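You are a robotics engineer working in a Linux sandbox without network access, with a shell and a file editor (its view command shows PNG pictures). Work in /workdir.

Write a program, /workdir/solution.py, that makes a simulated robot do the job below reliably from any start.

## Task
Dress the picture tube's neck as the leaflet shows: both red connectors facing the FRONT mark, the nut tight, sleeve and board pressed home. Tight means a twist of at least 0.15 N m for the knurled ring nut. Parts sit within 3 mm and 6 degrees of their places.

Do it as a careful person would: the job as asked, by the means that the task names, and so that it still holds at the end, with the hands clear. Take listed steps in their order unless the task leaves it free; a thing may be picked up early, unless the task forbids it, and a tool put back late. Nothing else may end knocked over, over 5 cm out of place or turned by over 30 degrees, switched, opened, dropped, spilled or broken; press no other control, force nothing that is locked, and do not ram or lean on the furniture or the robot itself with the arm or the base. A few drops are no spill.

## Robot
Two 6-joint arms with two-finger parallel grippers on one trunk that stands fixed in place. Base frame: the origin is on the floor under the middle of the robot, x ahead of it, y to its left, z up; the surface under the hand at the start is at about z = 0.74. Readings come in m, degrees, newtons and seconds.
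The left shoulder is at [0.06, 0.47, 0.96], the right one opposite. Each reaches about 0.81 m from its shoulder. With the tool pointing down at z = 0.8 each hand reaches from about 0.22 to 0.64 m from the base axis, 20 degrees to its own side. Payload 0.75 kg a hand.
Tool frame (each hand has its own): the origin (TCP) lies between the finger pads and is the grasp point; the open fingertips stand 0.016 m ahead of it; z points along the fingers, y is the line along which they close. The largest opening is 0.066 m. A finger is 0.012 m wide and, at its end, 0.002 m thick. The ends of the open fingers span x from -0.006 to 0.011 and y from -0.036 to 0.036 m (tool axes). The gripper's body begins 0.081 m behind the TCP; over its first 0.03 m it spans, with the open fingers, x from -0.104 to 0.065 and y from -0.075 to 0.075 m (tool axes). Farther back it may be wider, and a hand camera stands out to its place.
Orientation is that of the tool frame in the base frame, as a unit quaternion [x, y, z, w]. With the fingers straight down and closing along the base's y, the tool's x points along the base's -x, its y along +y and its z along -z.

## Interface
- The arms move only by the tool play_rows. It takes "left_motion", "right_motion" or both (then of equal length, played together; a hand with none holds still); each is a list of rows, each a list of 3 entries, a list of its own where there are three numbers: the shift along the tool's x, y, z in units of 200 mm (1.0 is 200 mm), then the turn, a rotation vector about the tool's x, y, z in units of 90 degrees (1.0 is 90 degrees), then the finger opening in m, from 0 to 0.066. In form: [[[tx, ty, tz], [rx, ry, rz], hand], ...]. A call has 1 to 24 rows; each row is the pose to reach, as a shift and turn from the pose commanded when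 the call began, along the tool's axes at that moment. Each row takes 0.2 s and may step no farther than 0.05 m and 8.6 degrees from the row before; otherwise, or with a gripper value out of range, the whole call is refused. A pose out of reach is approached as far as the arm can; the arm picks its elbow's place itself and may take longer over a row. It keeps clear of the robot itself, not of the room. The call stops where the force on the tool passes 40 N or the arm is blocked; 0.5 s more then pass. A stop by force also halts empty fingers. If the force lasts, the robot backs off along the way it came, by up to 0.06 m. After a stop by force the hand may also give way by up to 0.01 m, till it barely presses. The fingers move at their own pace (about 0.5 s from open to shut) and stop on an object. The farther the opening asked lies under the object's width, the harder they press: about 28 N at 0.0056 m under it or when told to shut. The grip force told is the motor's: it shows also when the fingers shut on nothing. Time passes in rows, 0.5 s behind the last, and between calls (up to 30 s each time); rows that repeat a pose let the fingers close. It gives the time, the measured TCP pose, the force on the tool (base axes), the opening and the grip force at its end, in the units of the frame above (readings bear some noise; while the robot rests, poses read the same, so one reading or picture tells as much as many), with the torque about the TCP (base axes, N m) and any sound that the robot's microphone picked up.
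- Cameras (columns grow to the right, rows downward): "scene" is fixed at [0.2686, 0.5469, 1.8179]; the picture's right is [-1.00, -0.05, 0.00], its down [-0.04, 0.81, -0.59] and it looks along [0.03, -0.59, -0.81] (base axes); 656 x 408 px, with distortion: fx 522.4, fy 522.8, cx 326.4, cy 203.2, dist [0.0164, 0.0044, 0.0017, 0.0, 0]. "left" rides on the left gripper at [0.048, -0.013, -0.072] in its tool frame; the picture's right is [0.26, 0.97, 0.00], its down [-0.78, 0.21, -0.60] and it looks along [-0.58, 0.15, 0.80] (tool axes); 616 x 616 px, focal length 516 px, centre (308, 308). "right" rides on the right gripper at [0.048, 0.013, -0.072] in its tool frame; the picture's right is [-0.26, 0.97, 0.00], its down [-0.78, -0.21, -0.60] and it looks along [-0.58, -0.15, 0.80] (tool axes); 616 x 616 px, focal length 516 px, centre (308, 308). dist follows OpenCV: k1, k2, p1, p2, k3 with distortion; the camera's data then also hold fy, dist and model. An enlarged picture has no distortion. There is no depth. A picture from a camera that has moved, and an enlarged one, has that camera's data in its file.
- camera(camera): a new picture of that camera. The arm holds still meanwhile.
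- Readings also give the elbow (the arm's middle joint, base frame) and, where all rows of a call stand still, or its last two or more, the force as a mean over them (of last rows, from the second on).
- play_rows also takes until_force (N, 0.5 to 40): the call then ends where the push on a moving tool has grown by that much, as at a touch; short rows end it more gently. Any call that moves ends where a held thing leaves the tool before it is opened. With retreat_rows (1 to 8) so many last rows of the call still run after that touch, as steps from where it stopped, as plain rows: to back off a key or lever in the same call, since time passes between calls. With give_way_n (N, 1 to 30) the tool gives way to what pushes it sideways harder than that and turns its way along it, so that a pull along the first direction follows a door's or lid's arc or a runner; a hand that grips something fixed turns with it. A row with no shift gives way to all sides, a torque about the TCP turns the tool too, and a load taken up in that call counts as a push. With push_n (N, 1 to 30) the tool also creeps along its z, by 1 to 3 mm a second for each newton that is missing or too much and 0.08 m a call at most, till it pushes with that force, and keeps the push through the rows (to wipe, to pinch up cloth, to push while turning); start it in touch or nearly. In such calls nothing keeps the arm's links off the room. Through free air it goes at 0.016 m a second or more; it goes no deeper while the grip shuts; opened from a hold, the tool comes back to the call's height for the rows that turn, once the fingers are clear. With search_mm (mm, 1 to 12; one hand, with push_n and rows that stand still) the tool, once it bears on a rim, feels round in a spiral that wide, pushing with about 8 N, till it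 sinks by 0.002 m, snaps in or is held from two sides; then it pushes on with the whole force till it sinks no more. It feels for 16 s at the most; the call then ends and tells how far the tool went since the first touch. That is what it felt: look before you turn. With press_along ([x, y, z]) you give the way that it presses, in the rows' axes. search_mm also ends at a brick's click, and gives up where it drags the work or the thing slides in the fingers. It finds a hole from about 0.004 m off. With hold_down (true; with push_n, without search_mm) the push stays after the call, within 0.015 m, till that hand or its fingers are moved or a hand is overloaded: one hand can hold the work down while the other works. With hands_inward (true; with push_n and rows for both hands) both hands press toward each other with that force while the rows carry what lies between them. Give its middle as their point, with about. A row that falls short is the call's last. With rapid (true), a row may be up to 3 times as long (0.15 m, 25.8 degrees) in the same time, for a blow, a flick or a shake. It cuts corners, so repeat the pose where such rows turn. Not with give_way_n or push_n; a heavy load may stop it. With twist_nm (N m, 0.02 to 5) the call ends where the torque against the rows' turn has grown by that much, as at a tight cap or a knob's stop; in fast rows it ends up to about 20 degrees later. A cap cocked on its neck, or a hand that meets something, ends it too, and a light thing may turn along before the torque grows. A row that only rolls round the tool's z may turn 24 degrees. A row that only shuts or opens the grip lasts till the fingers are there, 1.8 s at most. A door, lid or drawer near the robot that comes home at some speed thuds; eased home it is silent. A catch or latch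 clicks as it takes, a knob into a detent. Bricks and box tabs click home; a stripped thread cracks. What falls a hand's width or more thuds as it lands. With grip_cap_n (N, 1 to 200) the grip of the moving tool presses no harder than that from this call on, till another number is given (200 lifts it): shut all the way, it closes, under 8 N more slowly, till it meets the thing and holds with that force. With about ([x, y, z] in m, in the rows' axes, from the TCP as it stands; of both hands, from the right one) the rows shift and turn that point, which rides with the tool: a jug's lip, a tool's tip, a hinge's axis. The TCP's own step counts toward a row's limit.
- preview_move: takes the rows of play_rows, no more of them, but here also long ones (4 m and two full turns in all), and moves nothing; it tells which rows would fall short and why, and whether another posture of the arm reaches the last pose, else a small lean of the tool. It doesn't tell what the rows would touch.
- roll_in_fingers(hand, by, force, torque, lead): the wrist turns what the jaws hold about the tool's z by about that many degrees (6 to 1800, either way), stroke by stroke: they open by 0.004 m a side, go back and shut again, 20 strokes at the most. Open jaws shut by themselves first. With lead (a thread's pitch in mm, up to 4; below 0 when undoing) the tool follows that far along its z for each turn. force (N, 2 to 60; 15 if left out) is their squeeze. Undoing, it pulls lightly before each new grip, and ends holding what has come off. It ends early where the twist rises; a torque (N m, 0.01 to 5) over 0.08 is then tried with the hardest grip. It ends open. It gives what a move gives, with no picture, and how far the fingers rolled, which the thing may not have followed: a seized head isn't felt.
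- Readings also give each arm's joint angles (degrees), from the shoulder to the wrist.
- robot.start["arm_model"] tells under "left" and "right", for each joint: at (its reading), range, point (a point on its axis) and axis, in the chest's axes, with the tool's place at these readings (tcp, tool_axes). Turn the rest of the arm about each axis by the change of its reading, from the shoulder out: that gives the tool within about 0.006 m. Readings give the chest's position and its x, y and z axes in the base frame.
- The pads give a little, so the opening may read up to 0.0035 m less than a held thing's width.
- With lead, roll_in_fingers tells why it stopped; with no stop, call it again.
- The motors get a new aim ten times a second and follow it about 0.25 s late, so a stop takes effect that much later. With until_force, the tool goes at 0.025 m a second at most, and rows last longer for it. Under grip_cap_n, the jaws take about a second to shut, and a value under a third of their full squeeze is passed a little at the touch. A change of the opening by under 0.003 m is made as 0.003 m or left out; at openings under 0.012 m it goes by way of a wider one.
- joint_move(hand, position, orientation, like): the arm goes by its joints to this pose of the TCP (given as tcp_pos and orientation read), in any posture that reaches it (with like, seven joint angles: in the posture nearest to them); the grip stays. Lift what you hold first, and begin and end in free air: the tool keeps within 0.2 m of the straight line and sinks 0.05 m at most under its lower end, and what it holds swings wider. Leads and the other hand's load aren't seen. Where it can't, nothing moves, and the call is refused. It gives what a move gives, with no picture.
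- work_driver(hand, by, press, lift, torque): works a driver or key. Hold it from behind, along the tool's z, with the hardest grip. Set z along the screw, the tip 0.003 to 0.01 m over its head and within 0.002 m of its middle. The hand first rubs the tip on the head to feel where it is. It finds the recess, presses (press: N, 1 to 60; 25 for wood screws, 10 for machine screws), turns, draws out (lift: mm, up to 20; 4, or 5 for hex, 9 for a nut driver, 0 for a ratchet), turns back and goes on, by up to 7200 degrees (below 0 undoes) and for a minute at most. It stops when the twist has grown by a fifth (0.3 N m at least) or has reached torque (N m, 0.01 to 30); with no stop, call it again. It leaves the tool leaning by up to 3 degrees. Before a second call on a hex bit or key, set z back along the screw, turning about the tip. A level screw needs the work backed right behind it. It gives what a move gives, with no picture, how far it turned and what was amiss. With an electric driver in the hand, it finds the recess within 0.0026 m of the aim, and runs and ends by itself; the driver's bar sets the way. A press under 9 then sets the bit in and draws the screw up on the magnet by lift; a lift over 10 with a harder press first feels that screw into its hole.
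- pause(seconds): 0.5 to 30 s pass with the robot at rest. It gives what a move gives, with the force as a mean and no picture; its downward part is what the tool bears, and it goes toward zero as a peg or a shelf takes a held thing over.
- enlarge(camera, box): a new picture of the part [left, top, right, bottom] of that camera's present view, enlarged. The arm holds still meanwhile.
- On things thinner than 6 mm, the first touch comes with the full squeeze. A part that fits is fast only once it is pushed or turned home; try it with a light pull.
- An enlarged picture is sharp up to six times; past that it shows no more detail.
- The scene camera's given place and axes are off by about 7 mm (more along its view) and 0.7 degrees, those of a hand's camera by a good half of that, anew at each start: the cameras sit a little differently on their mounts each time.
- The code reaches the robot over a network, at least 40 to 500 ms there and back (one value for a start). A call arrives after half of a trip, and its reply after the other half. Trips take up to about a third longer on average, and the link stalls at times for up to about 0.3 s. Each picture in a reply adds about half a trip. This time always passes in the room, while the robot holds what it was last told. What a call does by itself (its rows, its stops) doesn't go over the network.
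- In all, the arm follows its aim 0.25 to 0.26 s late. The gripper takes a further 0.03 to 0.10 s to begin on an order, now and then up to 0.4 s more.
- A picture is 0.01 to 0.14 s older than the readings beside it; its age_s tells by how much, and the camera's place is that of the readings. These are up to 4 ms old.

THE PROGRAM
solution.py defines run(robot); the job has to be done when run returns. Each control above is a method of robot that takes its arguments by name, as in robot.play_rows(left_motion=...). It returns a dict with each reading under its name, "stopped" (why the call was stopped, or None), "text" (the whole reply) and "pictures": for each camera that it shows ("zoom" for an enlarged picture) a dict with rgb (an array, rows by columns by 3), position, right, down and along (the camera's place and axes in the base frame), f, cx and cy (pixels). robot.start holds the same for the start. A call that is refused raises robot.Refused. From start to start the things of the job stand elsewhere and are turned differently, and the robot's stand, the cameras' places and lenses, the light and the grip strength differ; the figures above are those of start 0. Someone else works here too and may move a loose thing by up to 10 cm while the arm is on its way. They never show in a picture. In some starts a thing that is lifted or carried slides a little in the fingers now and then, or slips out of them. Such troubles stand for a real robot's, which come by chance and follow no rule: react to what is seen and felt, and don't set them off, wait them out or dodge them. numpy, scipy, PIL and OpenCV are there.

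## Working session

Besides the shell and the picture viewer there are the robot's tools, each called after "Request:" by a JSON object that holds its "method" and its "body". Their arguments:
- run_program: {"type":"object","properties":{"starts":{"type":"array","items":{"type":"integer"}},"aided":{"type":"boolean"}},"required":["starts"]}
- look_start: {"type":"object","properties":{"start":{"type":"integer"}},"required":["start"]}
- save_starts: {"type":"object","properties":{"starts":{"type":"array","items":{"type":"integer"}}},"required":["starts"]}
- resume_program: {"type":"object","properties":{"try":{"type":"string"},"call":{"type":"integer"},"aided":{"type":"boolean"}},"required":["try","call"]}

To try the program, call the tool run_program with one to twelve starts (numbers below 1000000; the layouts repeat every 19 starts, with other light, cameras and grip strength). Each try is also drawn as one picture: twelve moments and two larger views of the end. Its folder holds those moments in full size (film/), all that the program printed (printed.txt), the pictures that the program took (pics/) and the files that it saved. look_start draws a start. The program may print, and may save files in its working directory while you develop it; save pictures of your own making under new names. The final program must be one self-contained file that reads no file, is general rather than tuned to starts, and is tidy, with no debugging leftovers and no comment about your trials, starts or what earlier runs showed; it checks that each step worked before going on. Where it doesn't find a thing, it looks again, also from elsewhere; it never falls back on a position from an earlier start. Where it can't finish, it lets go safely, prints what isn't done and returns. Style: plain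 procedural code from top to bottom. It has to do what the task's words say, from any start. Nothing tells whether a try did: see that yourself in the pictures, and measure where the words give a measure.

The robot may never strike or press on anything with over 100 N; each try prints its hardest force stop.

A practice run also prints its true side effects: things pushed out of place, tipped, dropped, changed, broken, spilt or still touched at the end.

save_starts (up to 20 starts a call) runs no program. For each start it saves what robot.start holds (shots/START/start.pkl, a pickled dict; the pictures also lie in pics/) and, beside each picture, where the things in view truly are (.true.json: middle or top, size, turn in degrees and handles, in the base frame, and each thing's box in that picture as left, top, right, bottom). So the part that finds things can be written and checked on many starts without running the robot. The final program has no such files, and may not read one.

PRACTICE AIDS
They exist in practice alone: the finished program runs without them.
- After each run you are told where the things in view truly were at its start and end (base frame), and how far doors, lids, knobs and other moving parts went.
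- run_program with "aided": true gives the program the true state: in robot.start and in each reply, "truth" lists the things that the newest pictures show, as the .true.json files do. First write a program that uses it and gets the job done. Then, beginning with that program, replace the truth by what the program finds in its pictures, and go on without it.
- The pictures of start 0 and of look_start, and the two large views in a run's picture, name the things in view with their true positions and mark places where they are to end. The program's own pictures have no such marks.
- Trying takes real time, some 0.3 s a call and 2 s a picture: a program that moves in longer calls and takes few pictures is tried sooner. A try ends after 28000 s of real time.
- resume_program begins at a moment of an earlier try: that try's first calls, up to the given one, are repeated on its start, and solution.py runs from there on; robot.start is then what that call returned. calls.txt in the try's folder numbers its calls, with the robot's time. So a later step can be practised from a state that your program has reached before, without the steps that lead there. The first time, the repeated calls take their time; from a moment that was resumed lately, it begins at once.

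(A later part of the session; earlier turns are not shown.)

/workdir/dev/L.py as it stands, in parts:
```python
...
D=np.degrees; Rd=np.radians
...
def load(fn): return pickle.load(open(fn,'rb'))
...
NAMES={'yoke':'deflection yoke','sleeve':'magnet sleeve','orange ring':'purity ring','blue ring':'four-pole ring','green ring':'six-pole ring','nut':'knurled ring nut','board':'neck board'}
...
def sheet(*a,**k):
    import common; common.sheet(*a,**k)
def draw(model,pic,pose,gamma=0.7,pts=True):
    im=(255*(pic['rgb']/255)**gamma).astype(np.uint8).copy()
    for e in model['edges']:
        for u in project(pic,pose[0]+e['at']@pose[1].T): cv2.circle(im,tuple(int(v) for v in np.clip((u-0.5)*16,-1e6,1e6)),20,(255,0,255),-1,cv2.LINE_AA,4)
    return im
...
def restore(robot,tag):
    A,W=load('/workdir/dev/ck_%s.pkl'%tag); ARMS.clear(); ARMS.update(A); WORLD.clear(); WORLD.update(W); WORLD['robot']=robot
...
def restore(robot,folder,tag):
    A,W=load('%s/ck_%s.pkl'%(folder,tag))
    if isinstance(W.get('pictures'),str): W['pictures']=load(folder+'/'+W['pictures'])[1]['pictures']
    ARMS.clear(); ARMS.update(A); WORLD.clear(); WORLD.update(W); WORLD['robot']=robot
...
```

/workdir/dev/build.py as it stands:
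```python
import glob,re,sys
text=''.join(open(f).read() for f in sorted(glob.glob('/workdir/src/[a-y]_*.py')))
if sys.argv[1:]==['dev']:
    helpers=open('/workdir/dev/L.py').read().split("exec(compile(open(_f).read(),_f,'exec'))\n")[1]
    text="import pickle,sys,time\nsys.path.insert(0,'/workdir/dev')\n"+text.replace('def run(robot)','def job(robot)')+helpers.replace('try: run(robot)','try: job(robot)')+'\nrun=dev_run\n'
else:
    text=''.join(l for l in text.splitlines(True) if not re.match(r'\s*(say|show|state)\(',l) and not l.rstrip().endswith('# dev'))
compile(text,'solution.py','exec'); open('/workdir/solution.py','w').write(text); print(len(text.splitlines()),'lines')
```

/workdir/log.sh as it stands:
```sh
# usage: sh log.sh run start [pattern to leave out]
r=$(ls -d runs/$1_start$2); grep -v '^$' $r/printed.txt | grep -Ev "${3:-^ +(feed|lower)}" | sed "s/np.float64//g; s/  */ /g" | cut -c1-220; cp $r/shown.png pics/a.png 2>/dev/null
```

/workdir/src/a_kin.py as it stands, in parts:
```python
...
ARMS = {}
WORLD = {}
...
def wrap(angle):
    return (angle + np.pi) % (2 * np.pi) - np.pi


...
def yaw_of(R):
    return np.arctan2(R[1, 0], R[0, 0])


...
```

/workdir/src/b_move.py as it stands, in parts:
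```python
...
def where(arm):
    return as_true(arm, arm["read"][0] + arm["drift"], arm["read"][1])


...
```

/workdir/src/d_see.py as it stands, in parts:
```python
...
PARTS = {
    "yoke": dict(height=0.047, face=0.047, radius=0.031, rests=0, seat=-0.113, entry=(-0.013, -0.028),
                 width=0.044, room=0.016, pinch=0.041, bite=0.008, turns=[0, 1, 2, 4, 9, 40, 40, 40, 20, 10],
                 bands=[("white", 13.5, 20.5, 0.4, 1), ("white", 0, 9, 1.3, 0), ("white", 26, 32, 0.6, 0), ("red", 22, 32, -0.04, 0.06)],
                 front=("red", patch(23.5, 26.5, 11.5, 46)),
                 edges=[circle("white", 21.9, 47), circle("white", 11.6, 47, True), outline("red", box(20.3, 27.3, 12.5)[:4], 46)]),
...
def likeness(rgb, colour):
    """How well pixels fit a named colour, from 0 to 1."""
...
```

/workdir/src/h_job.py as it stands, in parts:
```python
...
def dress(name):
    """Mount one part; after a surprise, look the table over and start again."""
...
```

Request:
{"method": "run_program", "body": {"starts": [40,41,42,43,44,45,46,47,48,49,51,56], "aided": true}}

```text
start 40: the program ran to its end; ended at 823 s after 525 calls; force stops 0; side effects: none; picture: runs/032_start40/film.png
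truly, at the start (base frame, m): deflection yoke middle [0.529, -0.083, 0.763], turned 114.0 degrees; purity ring middle [0.542, -0.503, 0.76], turned -51.0 degrees; four-pole ring middle [0.487, -0.381, 0.76], turned -86.0 degrees; six-pole ring middle [0.515, -0.443, 0.76], turned -61.0 degrees; magnet sleeve middle [0.441, 0.066, 0.756], turned -76.0 degrees; knurled ring nut middle [0.383, -0.359, 0.745], turned -124.0 degrees; neck board middle [0.355, 0.025, 0.754], turned -116.0 degrees
truly, at the end (base frame, m): deflection yoke middle [0.408, -0.16, 0.856], turned -89.0 degrees; purity ring middle [0.405, -0.16, 0.891], turned -90.0 degrees; four-pole ring middle [0.405, -0.161, 0.895], turned -87.0 degrees; six-pole ring middle [0.405, -0.16, 0.899], turned -90.0 degrees; magnet sleeve middle [0.408, -0.16, 0.896], turned -35.0 degrees; knurled ring nut middle [0.408, -0.16, 0.907], turned -131.0 degrees; neck board middle [0.408, -0.16, 0.949], turned -88.0 degrees; peg board middle [0.516, -0.442, 0.752], turned -66.0 degrees

start 41: the program ran to its end; ended at 892 s after 539 calls; force stops 0; side effects: none; picture: runs/032_start41/film.png
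truly, at the start (base frame, m): deflection yoke middle [0.427, 0.082, 0.763], turned -113.0 degrees; purity ring middle [0.489, -0.356, 0.76], turned -70.0 degrees; four-pole ring middle [0.477, -0.223, 0.76], turned -105.0 degrees; six-pole ring middle [0.483, -0.29, 0.76], turned -80.0 degrees; magnet sleeve middle [0.548, 0.209, 0.756], turned -115.0 degrees; knurled ring nut middle [0.394, -0.205, 0.745], turned 6.0 degrees; neck board middle [0.259, 0.154, 0.754], turned 12.0 degrees
truly, at the end (base frame, m): deflection yoke middle [0.408, -0.061, 0.856], turned -89.0 degrees; purity ring middle [0.405, -0.06, 0.891], turned -90.0 degrees; four-pole ring middle [0.405, -0.06, 0.895], turned -91.0 degrees; six-pole ring middle [0.405, -0.062, 0.899], turned -68.0 degrees; magnet sleeve middle [0.408, -0.06, 0.896], turned -105.0 degrees; knurled ring nut middle [0.408, -0.06, 0.907], turned -2.0 degrees; neck board middle [0.408, -0.06, 0.949], turned -90.0 degrees

start 42: the program ran to its end; ended at 1029 s after 637 calls; force stops 0; side effects: none; picture: runs/032_start42/film.png
truly, at the start (base frame, m): deflection yoke middle [0.581, 0.093, 0.763], turned 124.0 degrees; purity ring middle [0.503, -0.33, 0.76], turned -95.0 degrees; four-pole ring middle [0.549, -0.205, 0.76], turned -130.0 degrees; six-pole ring middle [0.526, -0.268, 0.76], turned -105.0 degrees; magnet sleeve middle [0.482, 0.218, 0.756], turned -32.0 degrees; knurled ring nut middle [0.3, -0.16, 0.745], turned -156.0 degrees; neck board middle [0.291, 0.196, 0.754], turned -118.0 degrees
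truly, at the end (base frame, m): deflection yoke middle [0.459, -0.01, 0.856], turned -89.0 degrees; purity ring middle [0.455, -0.01, 0.891], turned -90.0 degrees; four-pole ring middle [0.455, -0.01, 0.895], turned -90.0 degrees; six-pole ring middle [0.455, -0.009, 0.899], turned -115.0 degrees; magnet sleeve middle [0.458, -0.01, 0.896], turned -14.0 degrees; knurled ring nut middle [0.458, -0.01, 0.907], turned -43.0 degrees; neck board middle [0.458, -0.01, 0.949], turned -91.0 degrees

start 43: the program ran to its end; ended at 767 s after 388 calls; force stops 0; side effects: none; picture: runs/032_start43/film.png
truly, at the start (base frame, m): deflection yoke middle [0.478, -0.036, 0.763], turned -50.0 degrees; purity ring middle [0.442, -0.496, 0.76], turned -92.0 degrees; four-pole ring middle [0.481, -0.368, 0.76], turned -127.0 degrees; six-pole ring middle [0.462, -0.433, 0.76], turned -102.0 degrees; magnet sleeve middle [0.295, -0.016, 0.756], turned -78.0 degrees; knurled ring nut middle [0.288, -0.362, 0.745], turned -26.0 degrees; neck board middle [0.295, 0.068, 0.754], turned -141.0 degrees; peg board middle [0.465, -0.433, 0.752], turned -107.0 degrees
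truly, at the end (base frame, m): deflection yoke middle [0.372, 0.01, 0.763], turned -120.0 degrees; purity ring middle [0.442, -0.496, 0.76], turned -92.0 degrees; four-pole ring middle [0.481, -0.368, 0.76], turned -127.0 degrees; six-pole ring middle [0.462, -0.433, 0.76], turned -102.0 degrees; magnet sleeve middle [0.295, -0.016, 0.756], turned -78.0 degrees; knurled ring nut middle [0.288, -0.362, 0.745], turned -26.0 degrees; neck board middle [0.295, 0.068, 0.754], turned -141.0 degrees; peg board middle [0.465, -0.433, 0.752], turned -107.0 degrees

start 44: the program ran to its end; ended at 998 s after 650 calls; force stops 0; side effects: none; picture: runs/032_start44/film.png
truly, at the start (base frame, m): deflection yoke middle [0.624, 0.373, 0.763], turned 158.0 degrees; purity ring middle [0.569, -0.315, 0.76], turned -73.0 degrees; four-pole ring middle [0.564, -0.181, 0.76], turned -108.0 degrees; six-pole ring middle [0.566, -0.248, 0.76], turned -83.0 degrees; magnet sleeve middle [0.539, 0.119, 0.756], turned -86.0 degrees; knurled ring nut middle [0.437, -0.211, 0.745], turned -77.0 degrees; neck board middle [0.382, 0.114, 0.754], turned -132.0 degrees
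truly, at the end (base frame, m): deflection yoke middle [0.458, -0.009, 0.856], turned -91.0 degrees; purity ring middle [0.455, -0.01, 0.891], turned -92.0 degrees; four-pole ring middle [0.455, -0.008, 0.895], turned -127.0 degrees; six-pole ring middle [0.458, -0.007, 0.899], turned 180.0 degrees; magnet sleeve middle [0.458, -0.01, 0.896], turned -41.0 degrees; knurled ring nut middle [0.458, -0.01, 0.907], turned -4.0 degrees; neck board middle [0.458, -0.01, 0.949], turned -88.0 degrees

start 45: the program ran to its end; ended at 943 s after 531 calls; force stops 0; side effects: none; picture: runs/032_start45/film.png
truly, at the start (base frame, m): deflection yoke middle [0.525, -0.271, 0.763], turned -120.0 degrees; purity ring middle [0.243, -0.494, 0.76], turned -94.0 degrees; four-pole ring middle [0.287, -0.367, 0.76], turned -129.0 degrees; six-pole ring middle [0.265, -0.431, 0.76], turned -104.0 degrees; magnet sleeve middle [0.641, -0.153, 0.756], turned -154.0 degrees; knurled ring nut middle [0.232, -0.221, 0.745], turned 100.0 degrees; neck board middle [0.46, 0.088, 0.754], turned 155.0 degrees
truly, at the end (base frame, m): deflection yoke middle [0.387, -0.189, 0.856], turned -134.0 degrees; purity ring middle [0.385, -0.187, 0.891], turned -137.0 degrees; four-pole ring middle [0.385, -0.187, 0.895], turned -133.0 degrees; six-pole ring middle [0.385, -0.188, 0.899], turned -135.0 degrees; magnet sleeve middle [0.387, -0.19, 0.896], turned -115.0 degrees; knurled ring nut middle [0.387, -0.19, 0.907], turned 93.0 degrees; neck board middle [0.387, -0.19, 0.949], turned -134.0 degrees; peg board middle [0.273, -0.431, 0.752], turned -111.0 degrees; leaflet middle [0.598, -0.464, 0.873], turned -129.0 degrees

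start 46: the program ran to its end; ended at 762 s after 530 calls; force stops 0; side effects: none; picture: runs/032_start46/film.png
truly, at the start (base frame, m): deflection yoke middle [0.458, 0.034, 0.763], turned 67.0 degrees; purity ring middle [0.521, -0.446, 0.76], turned -69.0 degrees; four-pole ring middle [0.509, -0.313, 0.76], turned -104.0 degrees; six-pole ring middle [0.515, -0.38, 0.76], turned -79.0 degrees; magnet sleeve middle [0.516, 0.136, 0.756], turned -59.0 degrees; knurled ring nut middle [0.289, -0.265, 0.745], turned -4.0 degrees; neck board middle [0.267, -0.015, 0.754], turned -101.0 degrees
truly, at the end (base frame, m): deflection yoke middle [0.408, -0.161, 0.856], turned -89.0 degrees; purity ring middle [0.405, -0.161, 0.891], turned -76.0 degrees; four-pole ring middle [0.405, -0.16, 0.895], turned -80.0 degrees; six-pole ring middle [0.404, -0.16, 0.899], turned -90.0 degrees; magnet sleeve middle [0.408, -0.16, 0.896], turned -59.0 degrees; knurled ring nut middle [0.408, -0.16, 0.907], turned -71.0 degrees; neck board middle [0.408, -0.16, 0.949], turned -91.0 degrees; peg board middle [0.518, -0.38, 0.752], turned -84.0 degrees

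start 47: the program ran to its end; ended at 567 s after 340 calls; force stops 0; side effects: none; picture: runs/032_start47/film.png
truly, at the start (base frame, m): deflection yoke middle [0.408, -0.02, 0.763], turned -96.0 degrees; purity ring middle [0.419, -0.448, 0.76], turned -77.0 degrees; four-pole ring middle [0.424, -0.314, 0.76], turned -112.0 degrees; six-pole ring middle [0.421, -0.381, 0.76], turned -87.0 degrees; magnet sleeve middle [0.548, 0.137, 0.756], turned 15.0 degrees; knurled ring nut middle [0.269, -0.279, 0.745], turned -39.0 degrees; neck board middle [0.282, 0.008, 0.754], turned -121.0 degrees; peg board middle [0.425, -0.381, 0.752], turned -92.0 degrees
truly, at the end (base frame, m): deflection yoke middle [0.408, -0.161, 0.856], turned -91.0 degrees; purity ring middle [0.404, -0.16, 0.891], turned -88.0 degrees; four-pole ring middle [0.404, -0.16, 0.895], turned -86.0 degrees; six-pole ring middle [0.404, -0.16, 0.899], turned -90.0 degrees; magnet sleeve middle [0.408, -0.16, 0.896], turned 21.0 degrees; knurled ring nut middle [0.273, -0.273, 0.745], turned 15.0 degrees; neck board middle [0.282, 0.008, 0.754], turned -121.0 degrees; peg board middle [0.425, -0.381, 0.752], turned -92.0 degrees

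start 48: the program ran to its end; ended at 875 s after 523 calls; force stops 0; side effects: none; picture: runs/032_start48/film.png
truly, at the start (base frame, m): deflection yoke middle [0.482, -0.102, 0.763], turned 124.0 degrees; purity ring middle [0.368, -0.388, 0.76], turned -98.0 degrees; four-pole ring middle [0.419, -0.264, 0.76], turned -133.0 degrees; six-pole ring middle [0.393, -0.326, 0.76], turned -108.0 degrees; magnet sleeve middle [0.511, 0.055, 0.756], turned -116.0 degrees; knurled ring nut middle [0.268, -0.266, 0.745], turned 175.0 degrees; neck board middle [0.234, 0.044, 0.754], turned -119.0 degrees; peg board middle [0.396, -0.327, 0.752], turned -113.0 degrees
truly, at the end (base frame, m): deflection yoke middle [0.358, -0.06, 0.856], turned -89.0 degrees; purity ring middle [0.355, -0.06, 0.891], turned -89.0 degrees; four-pole ring middle [0.354, -0.061, 0.895], turned -82.0 degrees; six-pole ring middle [0.354, -0.061, 0.899], turned -78.0 degrees; magnet sleeve middle [0.358, -0.06, 0.896], turned -115.0 degrees; knurled ring nut middle [0.358, -0.06, 0.907], turned 166.0 degrees; neck board middle [0.358, -0.06, 0.949], turned -90.0 degrees; peg board middle [0.397, -0.326, 0.752], turned -113.0 degrees

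start 49: the program ran to its end; ended at 1123 s after 591 calls; force stops 0; side effects: none; picture: runs/032_start49/film.png
truly, at the start (base frame, m): deflection yoke middle [0.505, 0.081, 0.763], turned 83.0 degrees; purity ring middle [0.551, -0.428, 0.76], turned -69.0 degrees; four-pole ring middle [0.538, -0.294, 0.76], turned -104.0 degrees; six-pole ring middle [0.544, -0.361, 0.76], turned -79.0 degrees; magnet sleeve middle [0.545, 0.245, 0.756], turned -61.0 degrees; knurled ring nut middle [0.523, -0.206, 0.745], turned 29.0 degrees; neck board middle [0.366, 0.072, 0.754], turned -131.0 degrees
truly, at the end (base frame, m): deflection yoke middle [0.509, -0.06, 0.856], turned -89.0 degrees; purity ring middle [0.551, -0.428, 0.76], turned -69.0 degrees; four-pole ring middle [0.538, -0.294, 0.76], turned -104.0 degrees; six-pole ring middle [0.544, -0.361, 0.76], turned -79.0 degrees; magnet sleeve middle [0.32, -0.002, 0.756], turned -104.0 degrees; knurled ring nut middle [0.523, -0.206, 0.745], turned 29.0 degrees; neck board middle [0.366, 0.072, 0.754], turned -131.0 degrees

start 51: the program ran to its end; ended at 985 s after 629 calls; force stops 0; side effects: none; picture: runs/032_start51/film.png
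truly, at the start (base frame, m): deflection yoke middle [0.415, 0.09, 0.763], turned 56.0 degrees; purity ring middle [0.429, -0.404, 0.76], turned -86.0 degrees; four-pole ring middle [0.454, -0.272, 0.76], turned -121.0 degrees; six-pole ring middle [0.442, -0.338, 0.76], turned -96.0 degrees; magnet sleeve middle [0.256, 0.155, 0.756], turned -112.0 degrees; knurled ring nut middle [0.322, -0.274, 0.745], turned 107.0 degrees; neck board middle [0.252, 0.075, 0.754], turned -93.0 degrees; peg board middle [0.445, -0.339, 0.752], turned -101.0 degrees
truly, at the end (base frame, m): deflection yoke middle [0.359, -0.11, 0.856], turned -89.0 degrees; purity ring middle [0.355, -0.11, 0.891], turned -92.0 degrees; four-pole ring middle [0.355, -0.11, 0.895], turned -90.0 degrees; six-pole ring middle [0.354, -0.11, 0.899], turned -90.0 degrees; magnet sleeve middle [0.358, -0.11, 0.896], turned -42.0 degrees; knurled ring nut middle [0.358, -0.11, 0.907], turned 59.0 degrees; neck board middle [0.358, -0.11, 0.949], turned -91.0 degrees; peg board middle [0.446, -0.34, 0.752], turned -101.0 degrees

start 56: the program ran to its end; ended at 810 s after 573 calls; force stops 0; side effects: none; picture: runs/032_start56/film.png
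truly, at the start (base frame, m): deflection yoke middle [0.336, 0.135, 0.763], turned 151.0 degrees; purity ring middle [0.46, -0.357, 0.76], turned -73.0 degrees; four-pole ring middle [0.455, -0.223, 0.76], turned -108.0 degrees; six-pole ring middle [0.457, -0.291, 0.76], turned -83.0 degrees; magnet sleeve middle [0.513, 0.193, 0.756], turned -89.0 degrees; knurled ring nut middle [0.356, -0.161, 0.745], turned -16.0 degrees; neck board middle [0.356, 0.277, 0.754], turned -104.0 degrees
truly, at the end (base frame, m): deflection yoke middle [0.409, -0.01, 0.856], turned -89.0 degrees; purity ring middle [0.405, -0.011, 0.891], turned -75.0 degrees; four-pole ring middle [0.405, -0.01, 0.895], turned -90.0 degrees; six-pole ring middle [0.404, -0.01, 0.899], turned -88.0 degrees; magnet sleeve middle [0.408, -0.01, 0.896], turned -91.0 degrees; knurled ring nut middle [0.408, -0.01, 0.907], turned -71.0 degrees; neck board middle [0.408, -0.01, 0.949], turned -93.0 degrees; peg board middle [0.461, -0.29, 0.752], turned -88.0 degrees
```

```bash
cd /workdir && cat > dev/ev.py <<'E'
import sys; sys.path.insert(0,'/workdir/dev')
from L import *
import glob
# per picture: fit yaw error against truth, and true yaws of the rings on the neck
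for r in sys.argv[2:]:
    F=load('runs/%s_start%s/fits.pkl'%(sys.argv[1],r)); print('==',r); last={}
    for i,(n,p,q) in enumerate(F):
        T={t['name']:t for t in p['truth'] or []}; t=T.get(NAMES[n]); out=''
        if t and 'front' in PARTS[n]:
            e=D(wrap(yaw_of(q[1])-Rd(t['yaw']-90)))
            if abs(e)>2.5: out+=' fit err %.0f'%e
        for k in PARTS:
            t=T.get(NAMES[k])
            if t and 'front' in PARTS[k] and t['centre'][2]>0.85 and abs(t['centre'][2]-0.9467-PARTS[k]['seat'])<0.03 and abs(t['yaw']-last.get(k,999))>2: out+=' | %s %.0f'%(k,t['yaw']); last[k]=t['yaw']
        if out: print(i,n,p['by'],out)
E
python3 dev/ev.py 032 41 42 44 46 48 56; grep -c . runs/032*/printed.txt | tr '\n' ' '; grep -E "Looking|Stopped|HELD UP|CRASH|thud" runs/032*/printed.txt | cut -c10-190
```

```text
== 41
5 yoke look_at_neck  | yoke -89
17 orange ring look_at_neck  | orange ring -90
23 blue ring look_at_neck  | blue ring -91
29 green ring look_at_neck  | green ring -90
36 nut look_at_neck  | green ring -68
41 board inspect_held  | board 91
47 board look_at_neck  | board -90
== 42
10 yoke look_at_neck  | yoke -89
23 orange ring look_at_neck  | orange ring -90
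29 blue ring look_at_neck  | blue ring -92
35 green ring look_at_neck  | green ring -89
43 nut look_at_neck  | green ring -115
48 board inspect_held  | board 110
54 board look_at_neck  fit err -3 | board -91
== 44
10 yoke look_at_neck  | yoke -91
23 orange ring look_at_neck  | orange ring -89
29 blue ring look_at_neck  | blue ring -89
31 green ring inspect  fit err -3
35 green ring look_at_neck  | green ring -90
42 nut look_at_neck  | orange ring -92 | blue ring -127 | green ring 180
47 board inspect_held  | board 50
54 board look_at_neck  | board -88
== 46
5 yoke look_at_neck  | yoke -89
22 orange ring look_at_neck  | orange ring -90
28 blue ring look_at_neck  | orange ring -76 | blue ring -80
34 green ring look_at_neck  | green ring -90
47 board look_at_neck  | board -91
== 48
6 yoke look_at_neck  | yoke -89
18 orange ring look_at_neck  | orange ring -90
24 blue ring look_at_neck  | blue ring -89
30 green ring look_at_neck  | green ring -87
37 nut look_at_neck  | blue ring -82 | green ring -78
43 board look_at_neck  | board -90
== 56
5 yoke look_at_neck  | yoke -89
14 orange ring inspect_held  fit err -15
15 orange ring inspect_held  fit err -15
16 orange ring inspect_held  fit err -15
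17 orange ring look_at_neck  fit err -15 | orange ring -75
23 blue ring look_at_neck  | blue ring -89
29 green ring look_at_neck  | green ring -90
41 board inspect_held  | board 90
47 board look_at_neck  | board -93
runs/032_start40/printed.txt:222 runs/032_start41/printed.txt:225 runs/032_start42/printed.txt:265 runs/032_start43/printed.txt:94 runs/032_start44/printed.txt:264 runs/032_start45/printed.txt:226 runs/032_start46/printed.txt:216 runs/032_start47/printed.txt:188 runs/032_start48/printed.txt:215 runs/032_start49/printed.txt:158 runs/032_start51/printed.txt:276 runs/032_start56/printed.txt:226 start40/printed.txt:HELD UP board -1.1
start42/printed.txt:HELD UP sleeve -13.2
start42/printed.txt:HELD UP nut -34.8
start43/printed.txt:Looking again: the yoke is not where it was.
start43/printed.txt:Looking again: the yoke is not where it was.
start43/printed.txt:Looking again: the yoke is not where it was.
start43/printed.txt:Looking again: the yoke is not where it was.
start43/printed.txt:Looking again: the yoke is not where it was.
start43/printed.txt:Looking again: the yoke is not where it was.
start43/printed.txt:Stopped, because the yoke could not be mounted. Not done: yoke, sleeve, orange ring, blue ring, green ring, nut, board.
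start44/printed.txt:HELD UP sleeve -25.8
start44/printed.txt:HELD UP board -0.7
start45/printed.txt:HELD UP sleeve -24.3
start47/printed.txt:HEARD thud stopped in row 9 (right hand): the held thing left the tool; the commanded pose is now the measured one 552.5
start47/printed.txt:Looking again: the right arm was stopped: stopped in row 9 (right hand): the held thing left the tool; the commanded pose is now the measured one.
start47/printed.txt:CRASH Traceback (most recent call last):
start49/printed.txt:Looking again: the right arm was stopped: stopped in row 4 (right hand): the held thing left the tool; the commanded pose is now the measured one.
start49/printed.txt:Looking again: the yoke is not where it was.
start49/printed.txt:Looking again: the sleeve is not where it was.
start49/printed.txt:Looking again: the sleeve is not where it was.
start49/printed.txt:Looking again: the sleeve is not where it was.
start49/printed.txt:Looking again: the sleeve is not where it was.
start49/printed.txt:Looking again: the sleeve is not where it was.
start49/printed.txt:Looking again: the sleeve is not where it was.
start49/printed.txt:Stopped, because the sleeve could not be mounted. Not done: sleeve, orange ring, blue ring, green ring, nut, board.
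start51/printed.txt:HELD UP sleeve -14.9
start51/printed.txt:HELD UP green ring -35.2
start51/printed.txt:HELD UP green ring -34.6
start51/printed.txt:HELD UP board -0.3
```

```bash
cd /workdir && sh log.sh 032 47 | tail -22; sh log.sh 032 49 '^ +(feed|lower)|^found|^cap|CHECK' | head -50; sh log.sh 032 43 '^ +(feed|lower)|^found [sobgn]|^cap|CHECK' | head -14;  python3 - <<'E'
import sys; sys.path.insert(0,'/workdir/dev')
from L import *
ims=[]
F=load('runs/032_start43/fits.pkl'); ims+=[draw(PARTS[n],p,q) for n,p,q in F[:3]]
F=load('runs/032_start49/fits.pkl'); ims+=[draw(PARTS[n],p,q) for n,p,q in F[-7:-2]]
sheet(ims,'pics/a.png',4,0.55)
E
```

```text
CHECKPOINT trouble1 553.7
TRUTH nut [0.273, -0.273, 0.745] 15.0 tilt 0
CRASH Traceback (most recent call last):
 File "solution.py", line 1290, in dev_run
 try: job(robot)
 ~~~^^^^^^^
 File "solution.py", line 1190, in job
 dress(name)
 ~~~~~^^^^^^
 File "solution.py", line 1170, in dress
 withdraw(name)
 ~~~~~~~~^^^^^^
 File "solution.py", line 1160, in withdraw
 set_down(arm, name, *arm["came_from"])
 ~~~~~~~~^^^^^^^^^^^^^^^^^^^^^^^^^^^^^^
 File "solution.py", line 1006, in set_down
 move(arm, *way_out(arm, *tool_for(arm, spot, facing(arm, heading)))[::-1])
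 ~~~~~~^^^^^^^^^^^^^^
 File "solution.py", line 962, in facing
 return rz(heading - yaw_of(arm["load"][1].T @ ry(np.pi)))
 ~~~~~~~~~~~^^^
TypeError: 'NoneType' object is not subscriptable
cradle score 1.4603975
leg yoke left lean 14 turn 270 cost 79 [ 0.32 -0.01 0.7398]
#0 inspect yoke [ 0.8 -0.9 0.4] 3.0 votes 0.41 agree 0.91
#1 inspect yoke [-0.1 -0.1 -0.4] 0.2 votes 0.00 agree 0.42
#2 held yoke [ 8.9 -0.1 48.9] moved [0. 0. 0.] [0. 0. 0.] agree 0.18 open 49.4
#3 held yoke [10.2 -3. 51.3] moved [ 1.3 -3. 2.4] [ 0.2 0.1 -0.6] agree 0.77 open 49.4
#4 held yoke [10. -3. 51.4] moved [-0.2 0.1 0.1] [-0.1 -0.1 0.1] agree 0.76 open 49.4
leg yoke right lean 28 turn 190 cost 21 None
#5 inspect yoke [-0.3 -0.8 0.5] -1.7 votes 0.46 agree 0.96
#6 inspect yoke [-0. 0.1 0.1] -0.0 votes 0.16 agree 0.86
#7 held yoke [18.6 0.2 45.6] moved [-0.7 -0.4 -0. ] [-0.5 -0.1 -1.1] agree 0.83 open 42.7
#8 held yoke [18.6 0.2 45.6] moved [-0. -0. 0.] [ 0.6 -0. 1.1] agree 0.80 open 42.7
HEARD None stopped in row 4 (right hand): the held thing left the tool; the commanded pose is now the measured one 228.3
Looking again: the right arm was stopped: stopped in row 4 (right hand): the held thing left the tool; the commanded pose is now the measured one.
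TROUBLE ['dress', 'mount', 'fetch', 'pick', 'move']
TRUTH yoke [0.324, 0.023, 0.763] 32.0 tilt 0
leg yoke right lean 35 turn 180 cost 41 None
#9 inspect yoke [ 7.3 26. -0. ] 37.1 votes 0.01 agree 0.01
Looking again: the yoke is not where it was.
TROUBLE ['dress', 'mount', 'fetch', 'pick', 'inspect']
TRUTH yoke [0.369, -0.059, 0.763] 34.0 tilt 0
leg yoke right lean 28 turn 180 cost 37 None
#10 inspect yoke [1.1 0.2 0.5] -3.2 votes 0.74 agree 0.93
#11 inspect yoke [ 0. 0. -0.2] 1.4 votes 0.44 agree 0.95
#12 held yoke [21.4 0.3 46.6] moved [-0.1 -0.1 -0.1] [-0. 0. -0.] agree 0.94 open 43.5
#13 held yoke [21.4 0.3 46.5] moved [ 0.1 0. -0.1] [-0. 0.1 -0. ] agree 0.83 open 43.5
#14 held yoke [22.4 0.4 47.8] moved [1. 0.1 1.3] [ 2.5 -0.3 4.7] agree 0.57 open 43.3
bottom yoke -2.3 snaps 0
#15 on neck yoke [-0.1 0.3 1.4] [-0.1 0.1 0.8] agree 0.23
leg sleeve left lean -10 turn 180 cost 52 [0.32 0. 0.7398]
#16 inspect sleeve [ 8.5 -10.8 0.3] 0.0 votes 0.16 agree 0.03
Looking again: the sleeve is not where it was.
TROUBLE ['dress', 'mount', 'fetch', 'pick', 'inspect']
TRUTH sleeve [0.545, 0.245, 0.756] -61.0 tilt 0
leg sleeve left lean -10 turn 180 cost 52 [0.32 0. 0.7398]
#17 inspect sleeve [ 3.5 -0.6 1.6] 0.0 votes 0.40 agree 0.86
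#18 inspect sleeve [-0.2 0.2 -0.2] -0.0 votes 0.09 agree 0.76
#19 held sleeve [-5.1 -0. 29.9] moved [-0.3 0.1 0.2] [0. 0.1 0. ] agree 0.62 open 27.9
#20 held sleeve [-5.8 0.7 27.8] moved [-0.6 0.7 -2.1] [-2.8 -4.5 -0.5] agree 0.50 open 27.9
#21 held sleeve [-5. 0.1 29.9] moved [ 0.8 -0.6 2. ] [2.5 4.1 1. ] agree 0.55 open 27.7
leg sleeve right lean 21 turn 40 cost 16 None
#22 inspect sleeve [12. -3.2 0.7] -0.0 votes 0.53 agree 0.05
Looking again: the sleeve is not where it was.
TROUBLE ['dress', 'mount', 'fetch', 'pick', 'inspect']
TRUTH sleeve [0.32, -0.002, 0.756] -104.0 tilt 0
leg sleeve right lean 21 turn 30 cost 16 None
#23 inspect sleeve [10.3 -5.7 0.3] 0.0 votes 0.42 agree 0.09
Looking again: the sleeve is not where it was.
TROUBLE ['dress', 'mount', 'fetch', 'pick', 'inspect']
TRUTH sleeve [0.32, -0.002, 0.756] -104.0 tilt 0
cradle score 0.9381931
found yoke [ 0.477 -0.033 0.742] -136 votes 2.1
leg yoke right lean 14 turn 180 cost 16 None
#0 inspect yoke [ 0.4 25.5 0. ] -162.0 votes 0.00 agree 0.00
Looking again: the yoke is not where it was.
TROUBLE ['dress', 'mount', 'fetch', 'pick', 'inspect']
TRUTH yoke [0.497, 0.061, 0.763] -52.0 tilt 0
found yoke [0.495 0.063 0.742] -138 votes 4.1
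leg yoke left lean 14 turn 150 cost 53 [0.37 0.01 0.7421]
#1 inspect yoke [ 1.7 -2.6 0.4] -3.5 votes 0.96 agree 0.85
#2 inspect yoke [-0. -0.4 -0.5] -0.4 votes 0.97 agree 0.83
#3 held yoke [ 9.4 -0.9 47.4] moved [-0. -0.7 -0.3] [0.2 0.1 0.5] agree 0.81 open 43.5
#4 held yoke [ 9.5 -0.9 47.4] moved [ 0.2 0. -0.1] [-0. 0.2 -0. ] agree 0.66 open 43.5
#5 held yoke [ 9.4 -0.9 47.4] moved [-0.1 -0. 0.1] [ 0.1 -0.1 -0. ] agree 0.79 open 43.5
```

View /workdir/pics/a.png

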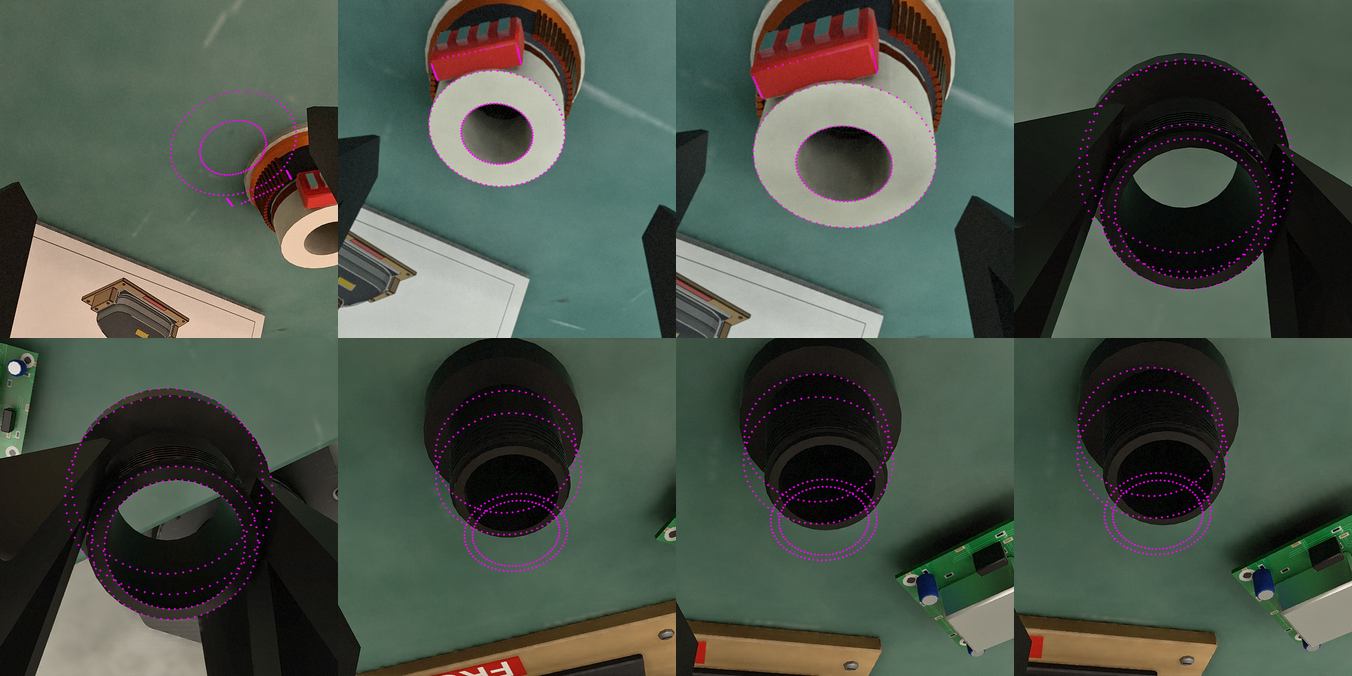

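```bash
cd /workdir && for s in 41 44 48 40; do echo == $s; sh log.sh 032 $s | grep -E "stroke|on neck nut|bottom nut" | sed -E 's/stroke \[[^]]*\] (\[.*lag)/\1/' | cut -c1-110 | head -9; done
```

```text
== 41
bottom nut 5.2 snaps 1
#35 on neck nut [-0.1 0. 4.4] [-0.1 0.2 0. ] agree 0.72
stroke [ 0. 50. 160.]
 [ -0. -0.5 -24.1] lag [ 2.5 0.4 -1.7] 0.3 F [5. 6. 2.] o 38.6
 [ 0.2 -0.4 -23.9] lag [ 0.2 0.5 -0.7] 0.7 F [4. 5. 6.] o 39.8
 [ 0.6 0.7 -24.6] lag [ 0.9 -0.4 -5.8] 0.7 F [3. 4. 2.] o 38.6
 [ 0.6 0.6 -24. ] lag [ 0.7 -0.3 0.3] 0.7 F [2. 3. 6.] o 39.8
 [ 0.6 0.5 -24.8] lag [ 1.4 0.1 -0.2] 0.5 F [-3. -3. 0.] o 38.6
 [ -0.4 -0.4 -24.7] lag [3.1 0.1 5.5] 0.2 F [ 0. -0. 5.] o 39.8
== 44
bottom nut 4.5 snaps 1
#41 on neck nut [ 0.2 -0. 4.7] [ 0.1 -0.5 0. ] agree 0.76
stroke [ 35. 100. 100.]
 [ -7.1 -0. -24.4] lag [ 1.7 -1.4 -1.8] -0.2 F [-2. -6. -3.] o 39.4
 [ -6.2 1. -23. ] lag [ 1.2 -0.2 0.8] -0.7 F [ -5. -10. 0.] o 39.4
 [ -5.8 0.4 -21.8] lag [ 0.4 0.6 -0.1] -0.1 F [-2. -4. 0.] o 38.9
 [ -7.3 1.1 -23.4] lag [ 1.9 -1.5 0.9] -0.7 F [-5. -9. 0.] o 39.8
 [ -7. 0.9 -23.4] lag [ 0.3 -2.3 -1.7] -1.0 F [-4. -8. -2.] o 38.9
 [ -5.8 1.3 -22.9] lag [-0. -0.5 -0.7] -0.2 F [-4. -7. 0.] o 39.6
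== 48
bottom nut 4.1 snaps 1
#36 on neck nut [-0.2 0.3 4.6] [ 0.2 0.4 -0. ] agree 0.69
stroke [ 0. 60. 160.]
 [ 0.2 1.7 -25.5] lag [-1.8 2.5 5.8] 0.6 F [-1. 1. 6.] o 39.4
 [ -0.5 -0.8 -23.8] lag [-1.6 2.1 4.7] 0.7 F [-2. -3. 2.] o 39.2
 [ 0.5 2.8 -22.9] lag [-3.1 1.8 5.3] 0.6 F [-2. -3. 4.] o 38.8
 [ -0. -0.1 -24.9] lag [-0.6 0.2 -4.8] 0.9 F [0. 1. 1.] o 39.6
 [ 0. 1.3 -24.1] lag [-1. 0.2 4.9] 0.3 F [-2. -3. 3.] o 39.0
 [ 0. 0.6 -23.3] lag [-2.4 0.7 2.4] 0.4 F [-4. -5. -0.] o 39.6
== 40
bottom nut 4.0 snaps 1
#35 on neck nut [-0.4 -0. 4. ] [-0. 0.2 -0. ] agree 0.64
stroke [ 0. 50. 160.]
 [ 0.2 -0.4 -24.1] lag [0.9 1.4 4.4] 0.3 F [2. 2. 7.] o 39.4
 [ -0.3 -0.9 -22.9] lag [-2. 0.9 -3.1] 0.5 F [ 1. -0. 2.] o 39.6
 [ 0.2 -0.2 -24.9] lag [-0.2 1.5 4.9] 0.3 F [1. 0. 6.] o 39.1
 [ -0.1 -1. -23.7] lag [-0.5 1.2 -0.6] 0.4 F [2. 3. 4.] o 39.8
 [ 0.4 -0.2 -24.1] lag [-1.7 0.5 -3.2] 0.4 F [1. 2. 2.] o 38.9
 [ 0.2 0.7 -26.5] lag [-1.5 -0.4 -5.9] -0.1 F [4. 2. 1.] o 39.6
```

```bash
cd /workdir && cat > dev/x2.py <<'E'
import sys; sys.path.insert(0,'/workdir/dev')
from L import *
import glob
for d in sorted(glob.glob('runs/03[02]_*')):
    A,W=load(d+'/ck_stock.pkl'); P=W['pictures']; out=d[-2:]
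    for sl in (slice(0,11),slice(11,22)):
        px=np.concatenate([p['rgb'][::6,::6].reshape(-1,3) for p in P[sl]]).astype(np.float32)
        sh=px/(px.sum(1,keepdims=True)+1); m=px[(sh[:,1]>sh[:,0]+0.05)&(px.max(1)>25)&(sh[:,1]<0.52)&(sh[:,2]<0.45)]
        mat=np.median(m,0); w=px[px.min(1)>np.percentile(px.min(1),96)]; w=np.median(w,0)
        per=[np.median(p['rgb'][::6,::6,1][likeness(p['rgb'][::6,::6].astype(np.float32),'mat')>0.5]) for p in P[sl]]
        out+=' | %.2f mat %s white %s ratio %s  g %3d..%3d'%(len(m)/len(px),mat.astype(int),w.astype(int),(mat/w*w[1]/mat[1])[[0,2]].round(2),np.nanmin(per),np.nanmax(per))
    print(out)
E
python3 dev/x2.py 2>/dev/null
```

```text
23 | 0.63 mat [57 88 76] white [185 189 175] ratio [0.66 0.93]  g  84.. 94 | 0.58 mat [ 74 108  93] white [202 200 188] ratio [0.68 0.92]  g  95..121
26 | 0.50 mat [41 70 66] white [156 166 163] ratio [0.62 0.96]  g  58.. 92 | 0.36 mat [57 88 78] white [159 168 163] ratio [0.68 0.91]  g  85.. 98
31 | 0.58 mat [53 82 70] white [205 204 186] ratio [0.64 0.94]  g  71.. 96 | 0.58 mat [62 90 76] white [185 181 165] ratio [0.67 0.93]  g  82..100
35 | 0.48 mat [45 74 70] white [186 193 189] ratio [0.63 0.97]  g  67.. 91 | 0.70 mat [59 95 90] white [168 178 176] ratio [0.66 0.96]  g  87..114
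40 | 0.57 mat [57 92 84] white [215 220 214] ratio [0.64 0.94]  g  86..103 | 0.65 mat [ 66 101  92] white [193 198 190] ratio [0.67 0.95]  g  95..116
41 | 0.59 mat [58 94 87] white [190 199 196] ratio [0.65 0.94]  g  82..103 | 0.69 mat [ 76 118 108] white [207 214 209] ratio [0.67 0.94]  g 107..129
42 | 0.60 mat [58 88 78] white [205 200 188] ratio [0.64 0.94]  g  76.. 97 | 0.58 mat [64 97 84] white [189 191 178] ratio [0.67 0.93]  g  89..105
43 | 0.46 mat [58 75 59] white [238 194 166] ratio [0.63 0.92]  g  64.. 82 | 0.67 mat [ 67 104  97] white [204 209 203] ratio [0.66 0.96]  g  98..114
44 | 0.58 mat [55 86 76] white [195 195 184] ratio [0.64 0.94]  g  77.. 92 | 0.58 mat [66 98 86] white [199 198 186] ratio [0.67 0.93]  g  91..107
45 | 0.44 mat [ 79 109  89] white [232 227 205] ratio [0.71 0.9 ]  g  93..127 | 0.31 mat [ 76 110  92] white [201 206 194] ratio [0.71 0.89]  g  98..122
46 | 0.55 mat [52 83 75] white [171 176 169] ratio [0.64 0.94]  g  71.. 98 | 0.64 mat [ 68 102  89] white [190 192 177] ratio [0.67 0.95]  g  97..112
47 | 0.54 mat [47 77 67] white [186 188 175] ratio [0.62 0.93]  g  67.. 86 | 0.71 mat [52 83 74] white [140 154 148] ratio [0.69 0.93]  g  79.. 91
48 | 0.54 mat [43 69 56] white [178 177 153] ratio [0.62 0.94]  g  62.. 78 | 0.63 mat [49 76 65] white [154 153 138] ratio [0.64 0.95]  g  68.. 82
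49 | 0.46 mat [49 70 54] white [191 176 149] ratio [0.65 0.91]  g  62.. 75 | 0.46 mat [62 84 67] white [197 181 156] ratio [0.68 0.93]  g  79.. 90
51 | 0.50 mat [50 73 60] white [200 186 167] ratio [0.64 0.92]  g  67.. 81 | 0.53 mat [61 87 76] white [194 188 174] ratio [0.68 0.94]  g  82.. 94
56 | 0.53 mat [63 89 74] white [225 211 189] ratio [0.66 0.93]  g  84..103 | 0.58 mat [ 70 100  85] white [200 192 175] ratio [0.67 0.93]  g  84..114
```

```bash
cd /workdir && python3 - <<'E'
s=open('dev/build.py').read()
s=s.replace("if sys.argv[1:]==['dev']:","if sys.argv[1:2]==['dev']:").replace("+'\\nrun=dev_run\\n'","+'\\nrun=dev_run\\n'+''.join(open(f).read() for f in sys.argv[2:])")
open('dev/build.py','w').write(s)
E
cat > dev/callof.sh <<'E'
# usage: sh dev/callof.sh run start tag
t=$(grep "CHECKPOINT $3 " runs/$1_start$2/printed.txt | awk '{print $NF}'); grep " $t s pause" runs/$1_start$2/calls.txt
E
sh dev/callof.sh 032 41 green; sh dev/callof.sh 032 44 green;sh dev/callof.sh 032 46 orange
cat > dev/exp.py <<'E'
def rings(tag):
    r=WORLD['robot'].camera(camera='right'); a=ARMS['right']
    print('   >>',tag,((where(a)[0]-WORLD['tube'][0])*1000).round(1),[(t['name'][:3],t['yaw'],t['centre'][2]) for t in r['truth'] if 'ring' in t['name']])
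def job(robot):
    global play
    restore(robot,'/workdir/runs/032_start41','green')
    t0=tighten
    def t(arm):
        global play
        p0=play
        def p(arm,poses,**k):
            r=p0(arm,poses,**k); f=sys._getframe(1); n=f.f_code.co_name+' '+f.f_back.f_code.co_name
            if n!='glide tighten' or len(poses)>5: rings(n)
            return r
        play=p
        try: t0(arm)
        finally: play=p0
    globals()['tighten']=t
    dress('nut')
E
python3 dev/build.py dev dev/exp.py
```

```text
310 497.3 s pause
374 549.7 s pause
242 375.2 s pause
1314 lines
```

Request:
{"method": "resume_program", "body": {"try": "runs/032_start41", "call": 310, "aided": true}}

```text
start 41: the program ran to its end; ended at 792 s after 214 calls; force stops 0; side effects: none; picture: runs/033_start41/film.png
truly, at the start (base frame, m): deflection yoke middle [0.427, 0.082, 0.763], turned -113.0 degrees; purity ring middle [0.489, -0.356, 0.76], turned -70.0 degrees; four-pole ring middle [0.477, -0.223, 0.76], turned -105.0 degrees; six-pole ring middle [0.483, -0.29, 0.76], turned -80.0 degrees; magnet sleeve middle [0.548, 0.209, 0.756], turned -115.0 degrees; knurled ring nut middle [0.394, -0.205, 0.745], turned 6.0 degrees; neck board middle [0.259, 0.154, 0.754], turned 12.0 degrees
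truly, at the end (base frame, m): deflection yoke middle [0.408, -0.061, 0.856], turned -89.0 degrees; purity ring middle [0.405, -0.06, 0.891], turned -90.0 degrees; four-pole ring middle [0.405, -0.06, 0.895], turned -91.0 degrees; six-pole ring middle [0.405, -0.06, 0.899], turned -89.0 degrees; magnet sleeve middle [0.408, -0.06, 0.896], turned -105.0 degrees; knurled ring nut middle [0.408, -0.06, 0.907], turned -75.0 degrees; neck board middle [0.259, 0.154, 0.754], turned 12.0 degrees; leaflet middle [0.687, -0.066, 0.873], turned -80.0 degrees; peg board middle [0.486, -0.289, 0.752], turned -85.0 degrees
```

```bash
cd /workdir && grep -E ">>|stroke" runs/033_start41/printed.txt | sed -E "s/\[\('pur.*'six', ([-0-9.]*).*/ six \1/; s/  */ /g" | cut -c1-150 | head -70;  sh log.sh 032 41 | grep -E "^ *stroke" | tail -4
```

```text
stroke [ 0. 50. 160.]
 >> move tighten [ 0.5 -1.3 -1.9] six -90.0
 >> glide settle [ 1.1 0.9 -20.2] six -90.0
 >> glide settle [ -1.2 -0.9 -26.5] six -90.0
 >> glide settle [ -0.2 -0.8 -26.4] six -90.0
 >> glide settle [ 0.3 1.2 -21.1] six -90.0
 >> set_grip tighten [ 0.7 0.9 -20.6] six -90.0
 >> glide shift [ 1.1 1.2 -20.6] six -90.0
 stroke [ 0.04 0.02 -0.03 0. 0.04 0.03 0.08 0.03 0.06 0.01 0.02] [ -1.1 -1.7 -20.9] lag [ 0.9 -1. 2. ] 0.3 F [ 0. -1. 4.] o 38.6
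 >> set_grip tighten [ -1.3 -1.5 -20.9] six -90.0
 >> glide tighten [ -0.4 1.1 -22.4] six -90.0
 >> glide settle [ -0.1 -0.3 -22.9] six -90.0
 >> set_grip tighten [ -0.1 -0.2 -23. ] six -90.0
 >> glide shift [ -0.1 -0.1 -23. ] six -90.0
 stroke [0.06 0.05 0.03 0.03 0.06 0.02 0.03 0.02 0.04 0.01 0.03] [ -0.2 -0.5 -23.5] lag [ 1.4 -1.3 -2.3] -0.1 F [4. 6. 4.] o 39.8
 >> set_grip tighten [ -0.6 0.1 -23.7] six -90.0
 >> glide tighten [ -0.7 0. -23.9] six -90.0
 >> glide settle [ 0.4 -0.2 -26.4] six -90.0
 >> glide settle [ -1. 0.2 -26.3] six -90.0
 >> glide settle [ -0.1 -0.6 -23.2] six -90.0
 >> set_grip tighten [ -0.1 -0.3 -22.4] six -90.0
 >> glide shift [ 0.1 -0.2 -22.5] six -90.0
 stroke [0.03 0. 0.01 0.01 0.05 0.03 0.08 0.07 0.04 0.07 0.02] [ -0.2 -0.6 -23.5] lag [ 0.7 -1.2 -0.3] 0.4 F [2. 4. 8.] o 38.6
 >> set_grip tighten [ -0.2 0. -23.8] six -90.0
 >> glide tighten [ -1.3 -0.2 -26.3] six -90.0
 >> glide settle [ 0. 0.8 -17.6] six -90.0
 >> glide settle [ 0.2 0.4 -22.7] six -90.0
 >> set_grip tighten [ 0.4 0.2 -23.1] six -90.0
 >> glide shift [ 0.4 0.2 -23.1] six -90.0
 stroke [0.03 0.02 0.05 0. 0.04 0.04 0.01 0.01 0.04 0.05 0.01] [ -0.8 -1.2 -23.7] lag [ 1. -1. -1.3] 0.5 F [-1. -2. -3.] o 39.8
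 >> set_grip tighten [ -1.8 -1.5 -23.6] six -90.0
 >> glide tighten [ -0.8 0.6 -28.2] six -90.0
 >> glide settle [ -0.1 -0.4 -23.4] six -90.0
 >> set_grip tighten [ -0.1 -0.3 -23. ] six -90.0
 >> glide shift [ -0. -0.2 -23.1] six -90.0
 stroke [0.01 0.07 0.06 0.02 0.02 0.03 0.05 0.01 0.03 0. 0. ] [ -0.5 -0.4 -23.7] lag [-0.4 -1.9 -5.4] 0.3 F [-0. -1. -1.] o 38.6
 >> set_grip tighten [ -0.4 -0.2 -23.5] six -90.0
 >> glide tighten [ 0.4 0.3 -24.8] six -90.0
 >> glide settle [ 0.1 0.3 -22.9] six -90.0
 >> set_grip tighten [ 0.2 0.4 -22.8] six -90.0
 >> glide shift [ 0.2 0.3 -22.8] six -90.0
 stroke [0.06 0.03 0.07 0.04 0.02 0.03 0.05 0.06 0.01 0.05 0.04] [ -0.6 -1.3 -23.6] lag [ 1.4 -0.5 2.1] 0.3 F [3. 4. 8.] o 39.8
 >> set_grip tighten [ -0.8 -1.2 -23.7] six -90.0
 >> glide tighten [ -0.6 1.4 -23.7] six -90.0
 >> glide settle [ 0.3 -0.1 -24.3] six -90.0
 >> set_grip tighten [ 0.1 -0. -24. ] six -90.0
 >> glide shift [ 0.1 -0. -24.1] six -90.0
 stroke [0.04 0.03 0.03 0.03 0.04 0.03 0.04 0.01 0.05 0.06 0.15] [ -0.6 -0.8 -24.4] lag [ 1.6 -1.4 -8.4] 1.3 F [ 5. 5. -1.] o 38.6
 >> set_grip tighten [ -1.1 -0.3 -24.8] six -89.0
 >> glide tighten [ 0.1 -0.5 -25.3] six -89.0
 >> glide settle [ -1. -0.1 -21.7] six -89.0
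 >> glide settle [ 0.5 0.6 -22.2] six -89.0
 >> set_grip tighten [ 0.6 0.7 -22.4] six -89.0
 >> glide shift [ 0.6 0.7 -22.4] six -89.0
 stroke [0.2 0.19 0.31] [ 1.3 0.7 -22.7] lag [0.5 0.9 2.7] 2.4 F [3. 2. 7.] o 38.6
 stroke [0.03 0.06 0.05 0.04 0.04 0.04 0.04 0.01 0.03 0. 0.01] [ 0.6 0.6 -24. ] lag [ 0.7 -0.3 0.3] 0.7 F [2. 3. 6.] o 39.8
 stroke [0.01 0.02 0.1 0.02 0.01 0.06 0.06 0. 0.03 0.02 0.02] [ 0.6 0.5 -24.8] lag [ 1.4 0.1 -0.2] 0.5 F [-3. -3. 0.] o 38.6
 stroke [0.01 0.03 0.02 0.03 0.05 0.05 0.01 0.05 0.05 0.03 0. ] [ -0.4 -0.4 -24.7] lag [3.1 0.1 5.5] 0.2 F [ 0. -0. 5.] o 39.8
 stroke [0.03 0.02 0.01 0.04 0.02 0.16 0.25 0.24 0.32] [ 0.5 -0.2 -23.3] lag [1.4 0.2 4.6] 2.4 F [3. 3. 8.] o 38.6
```

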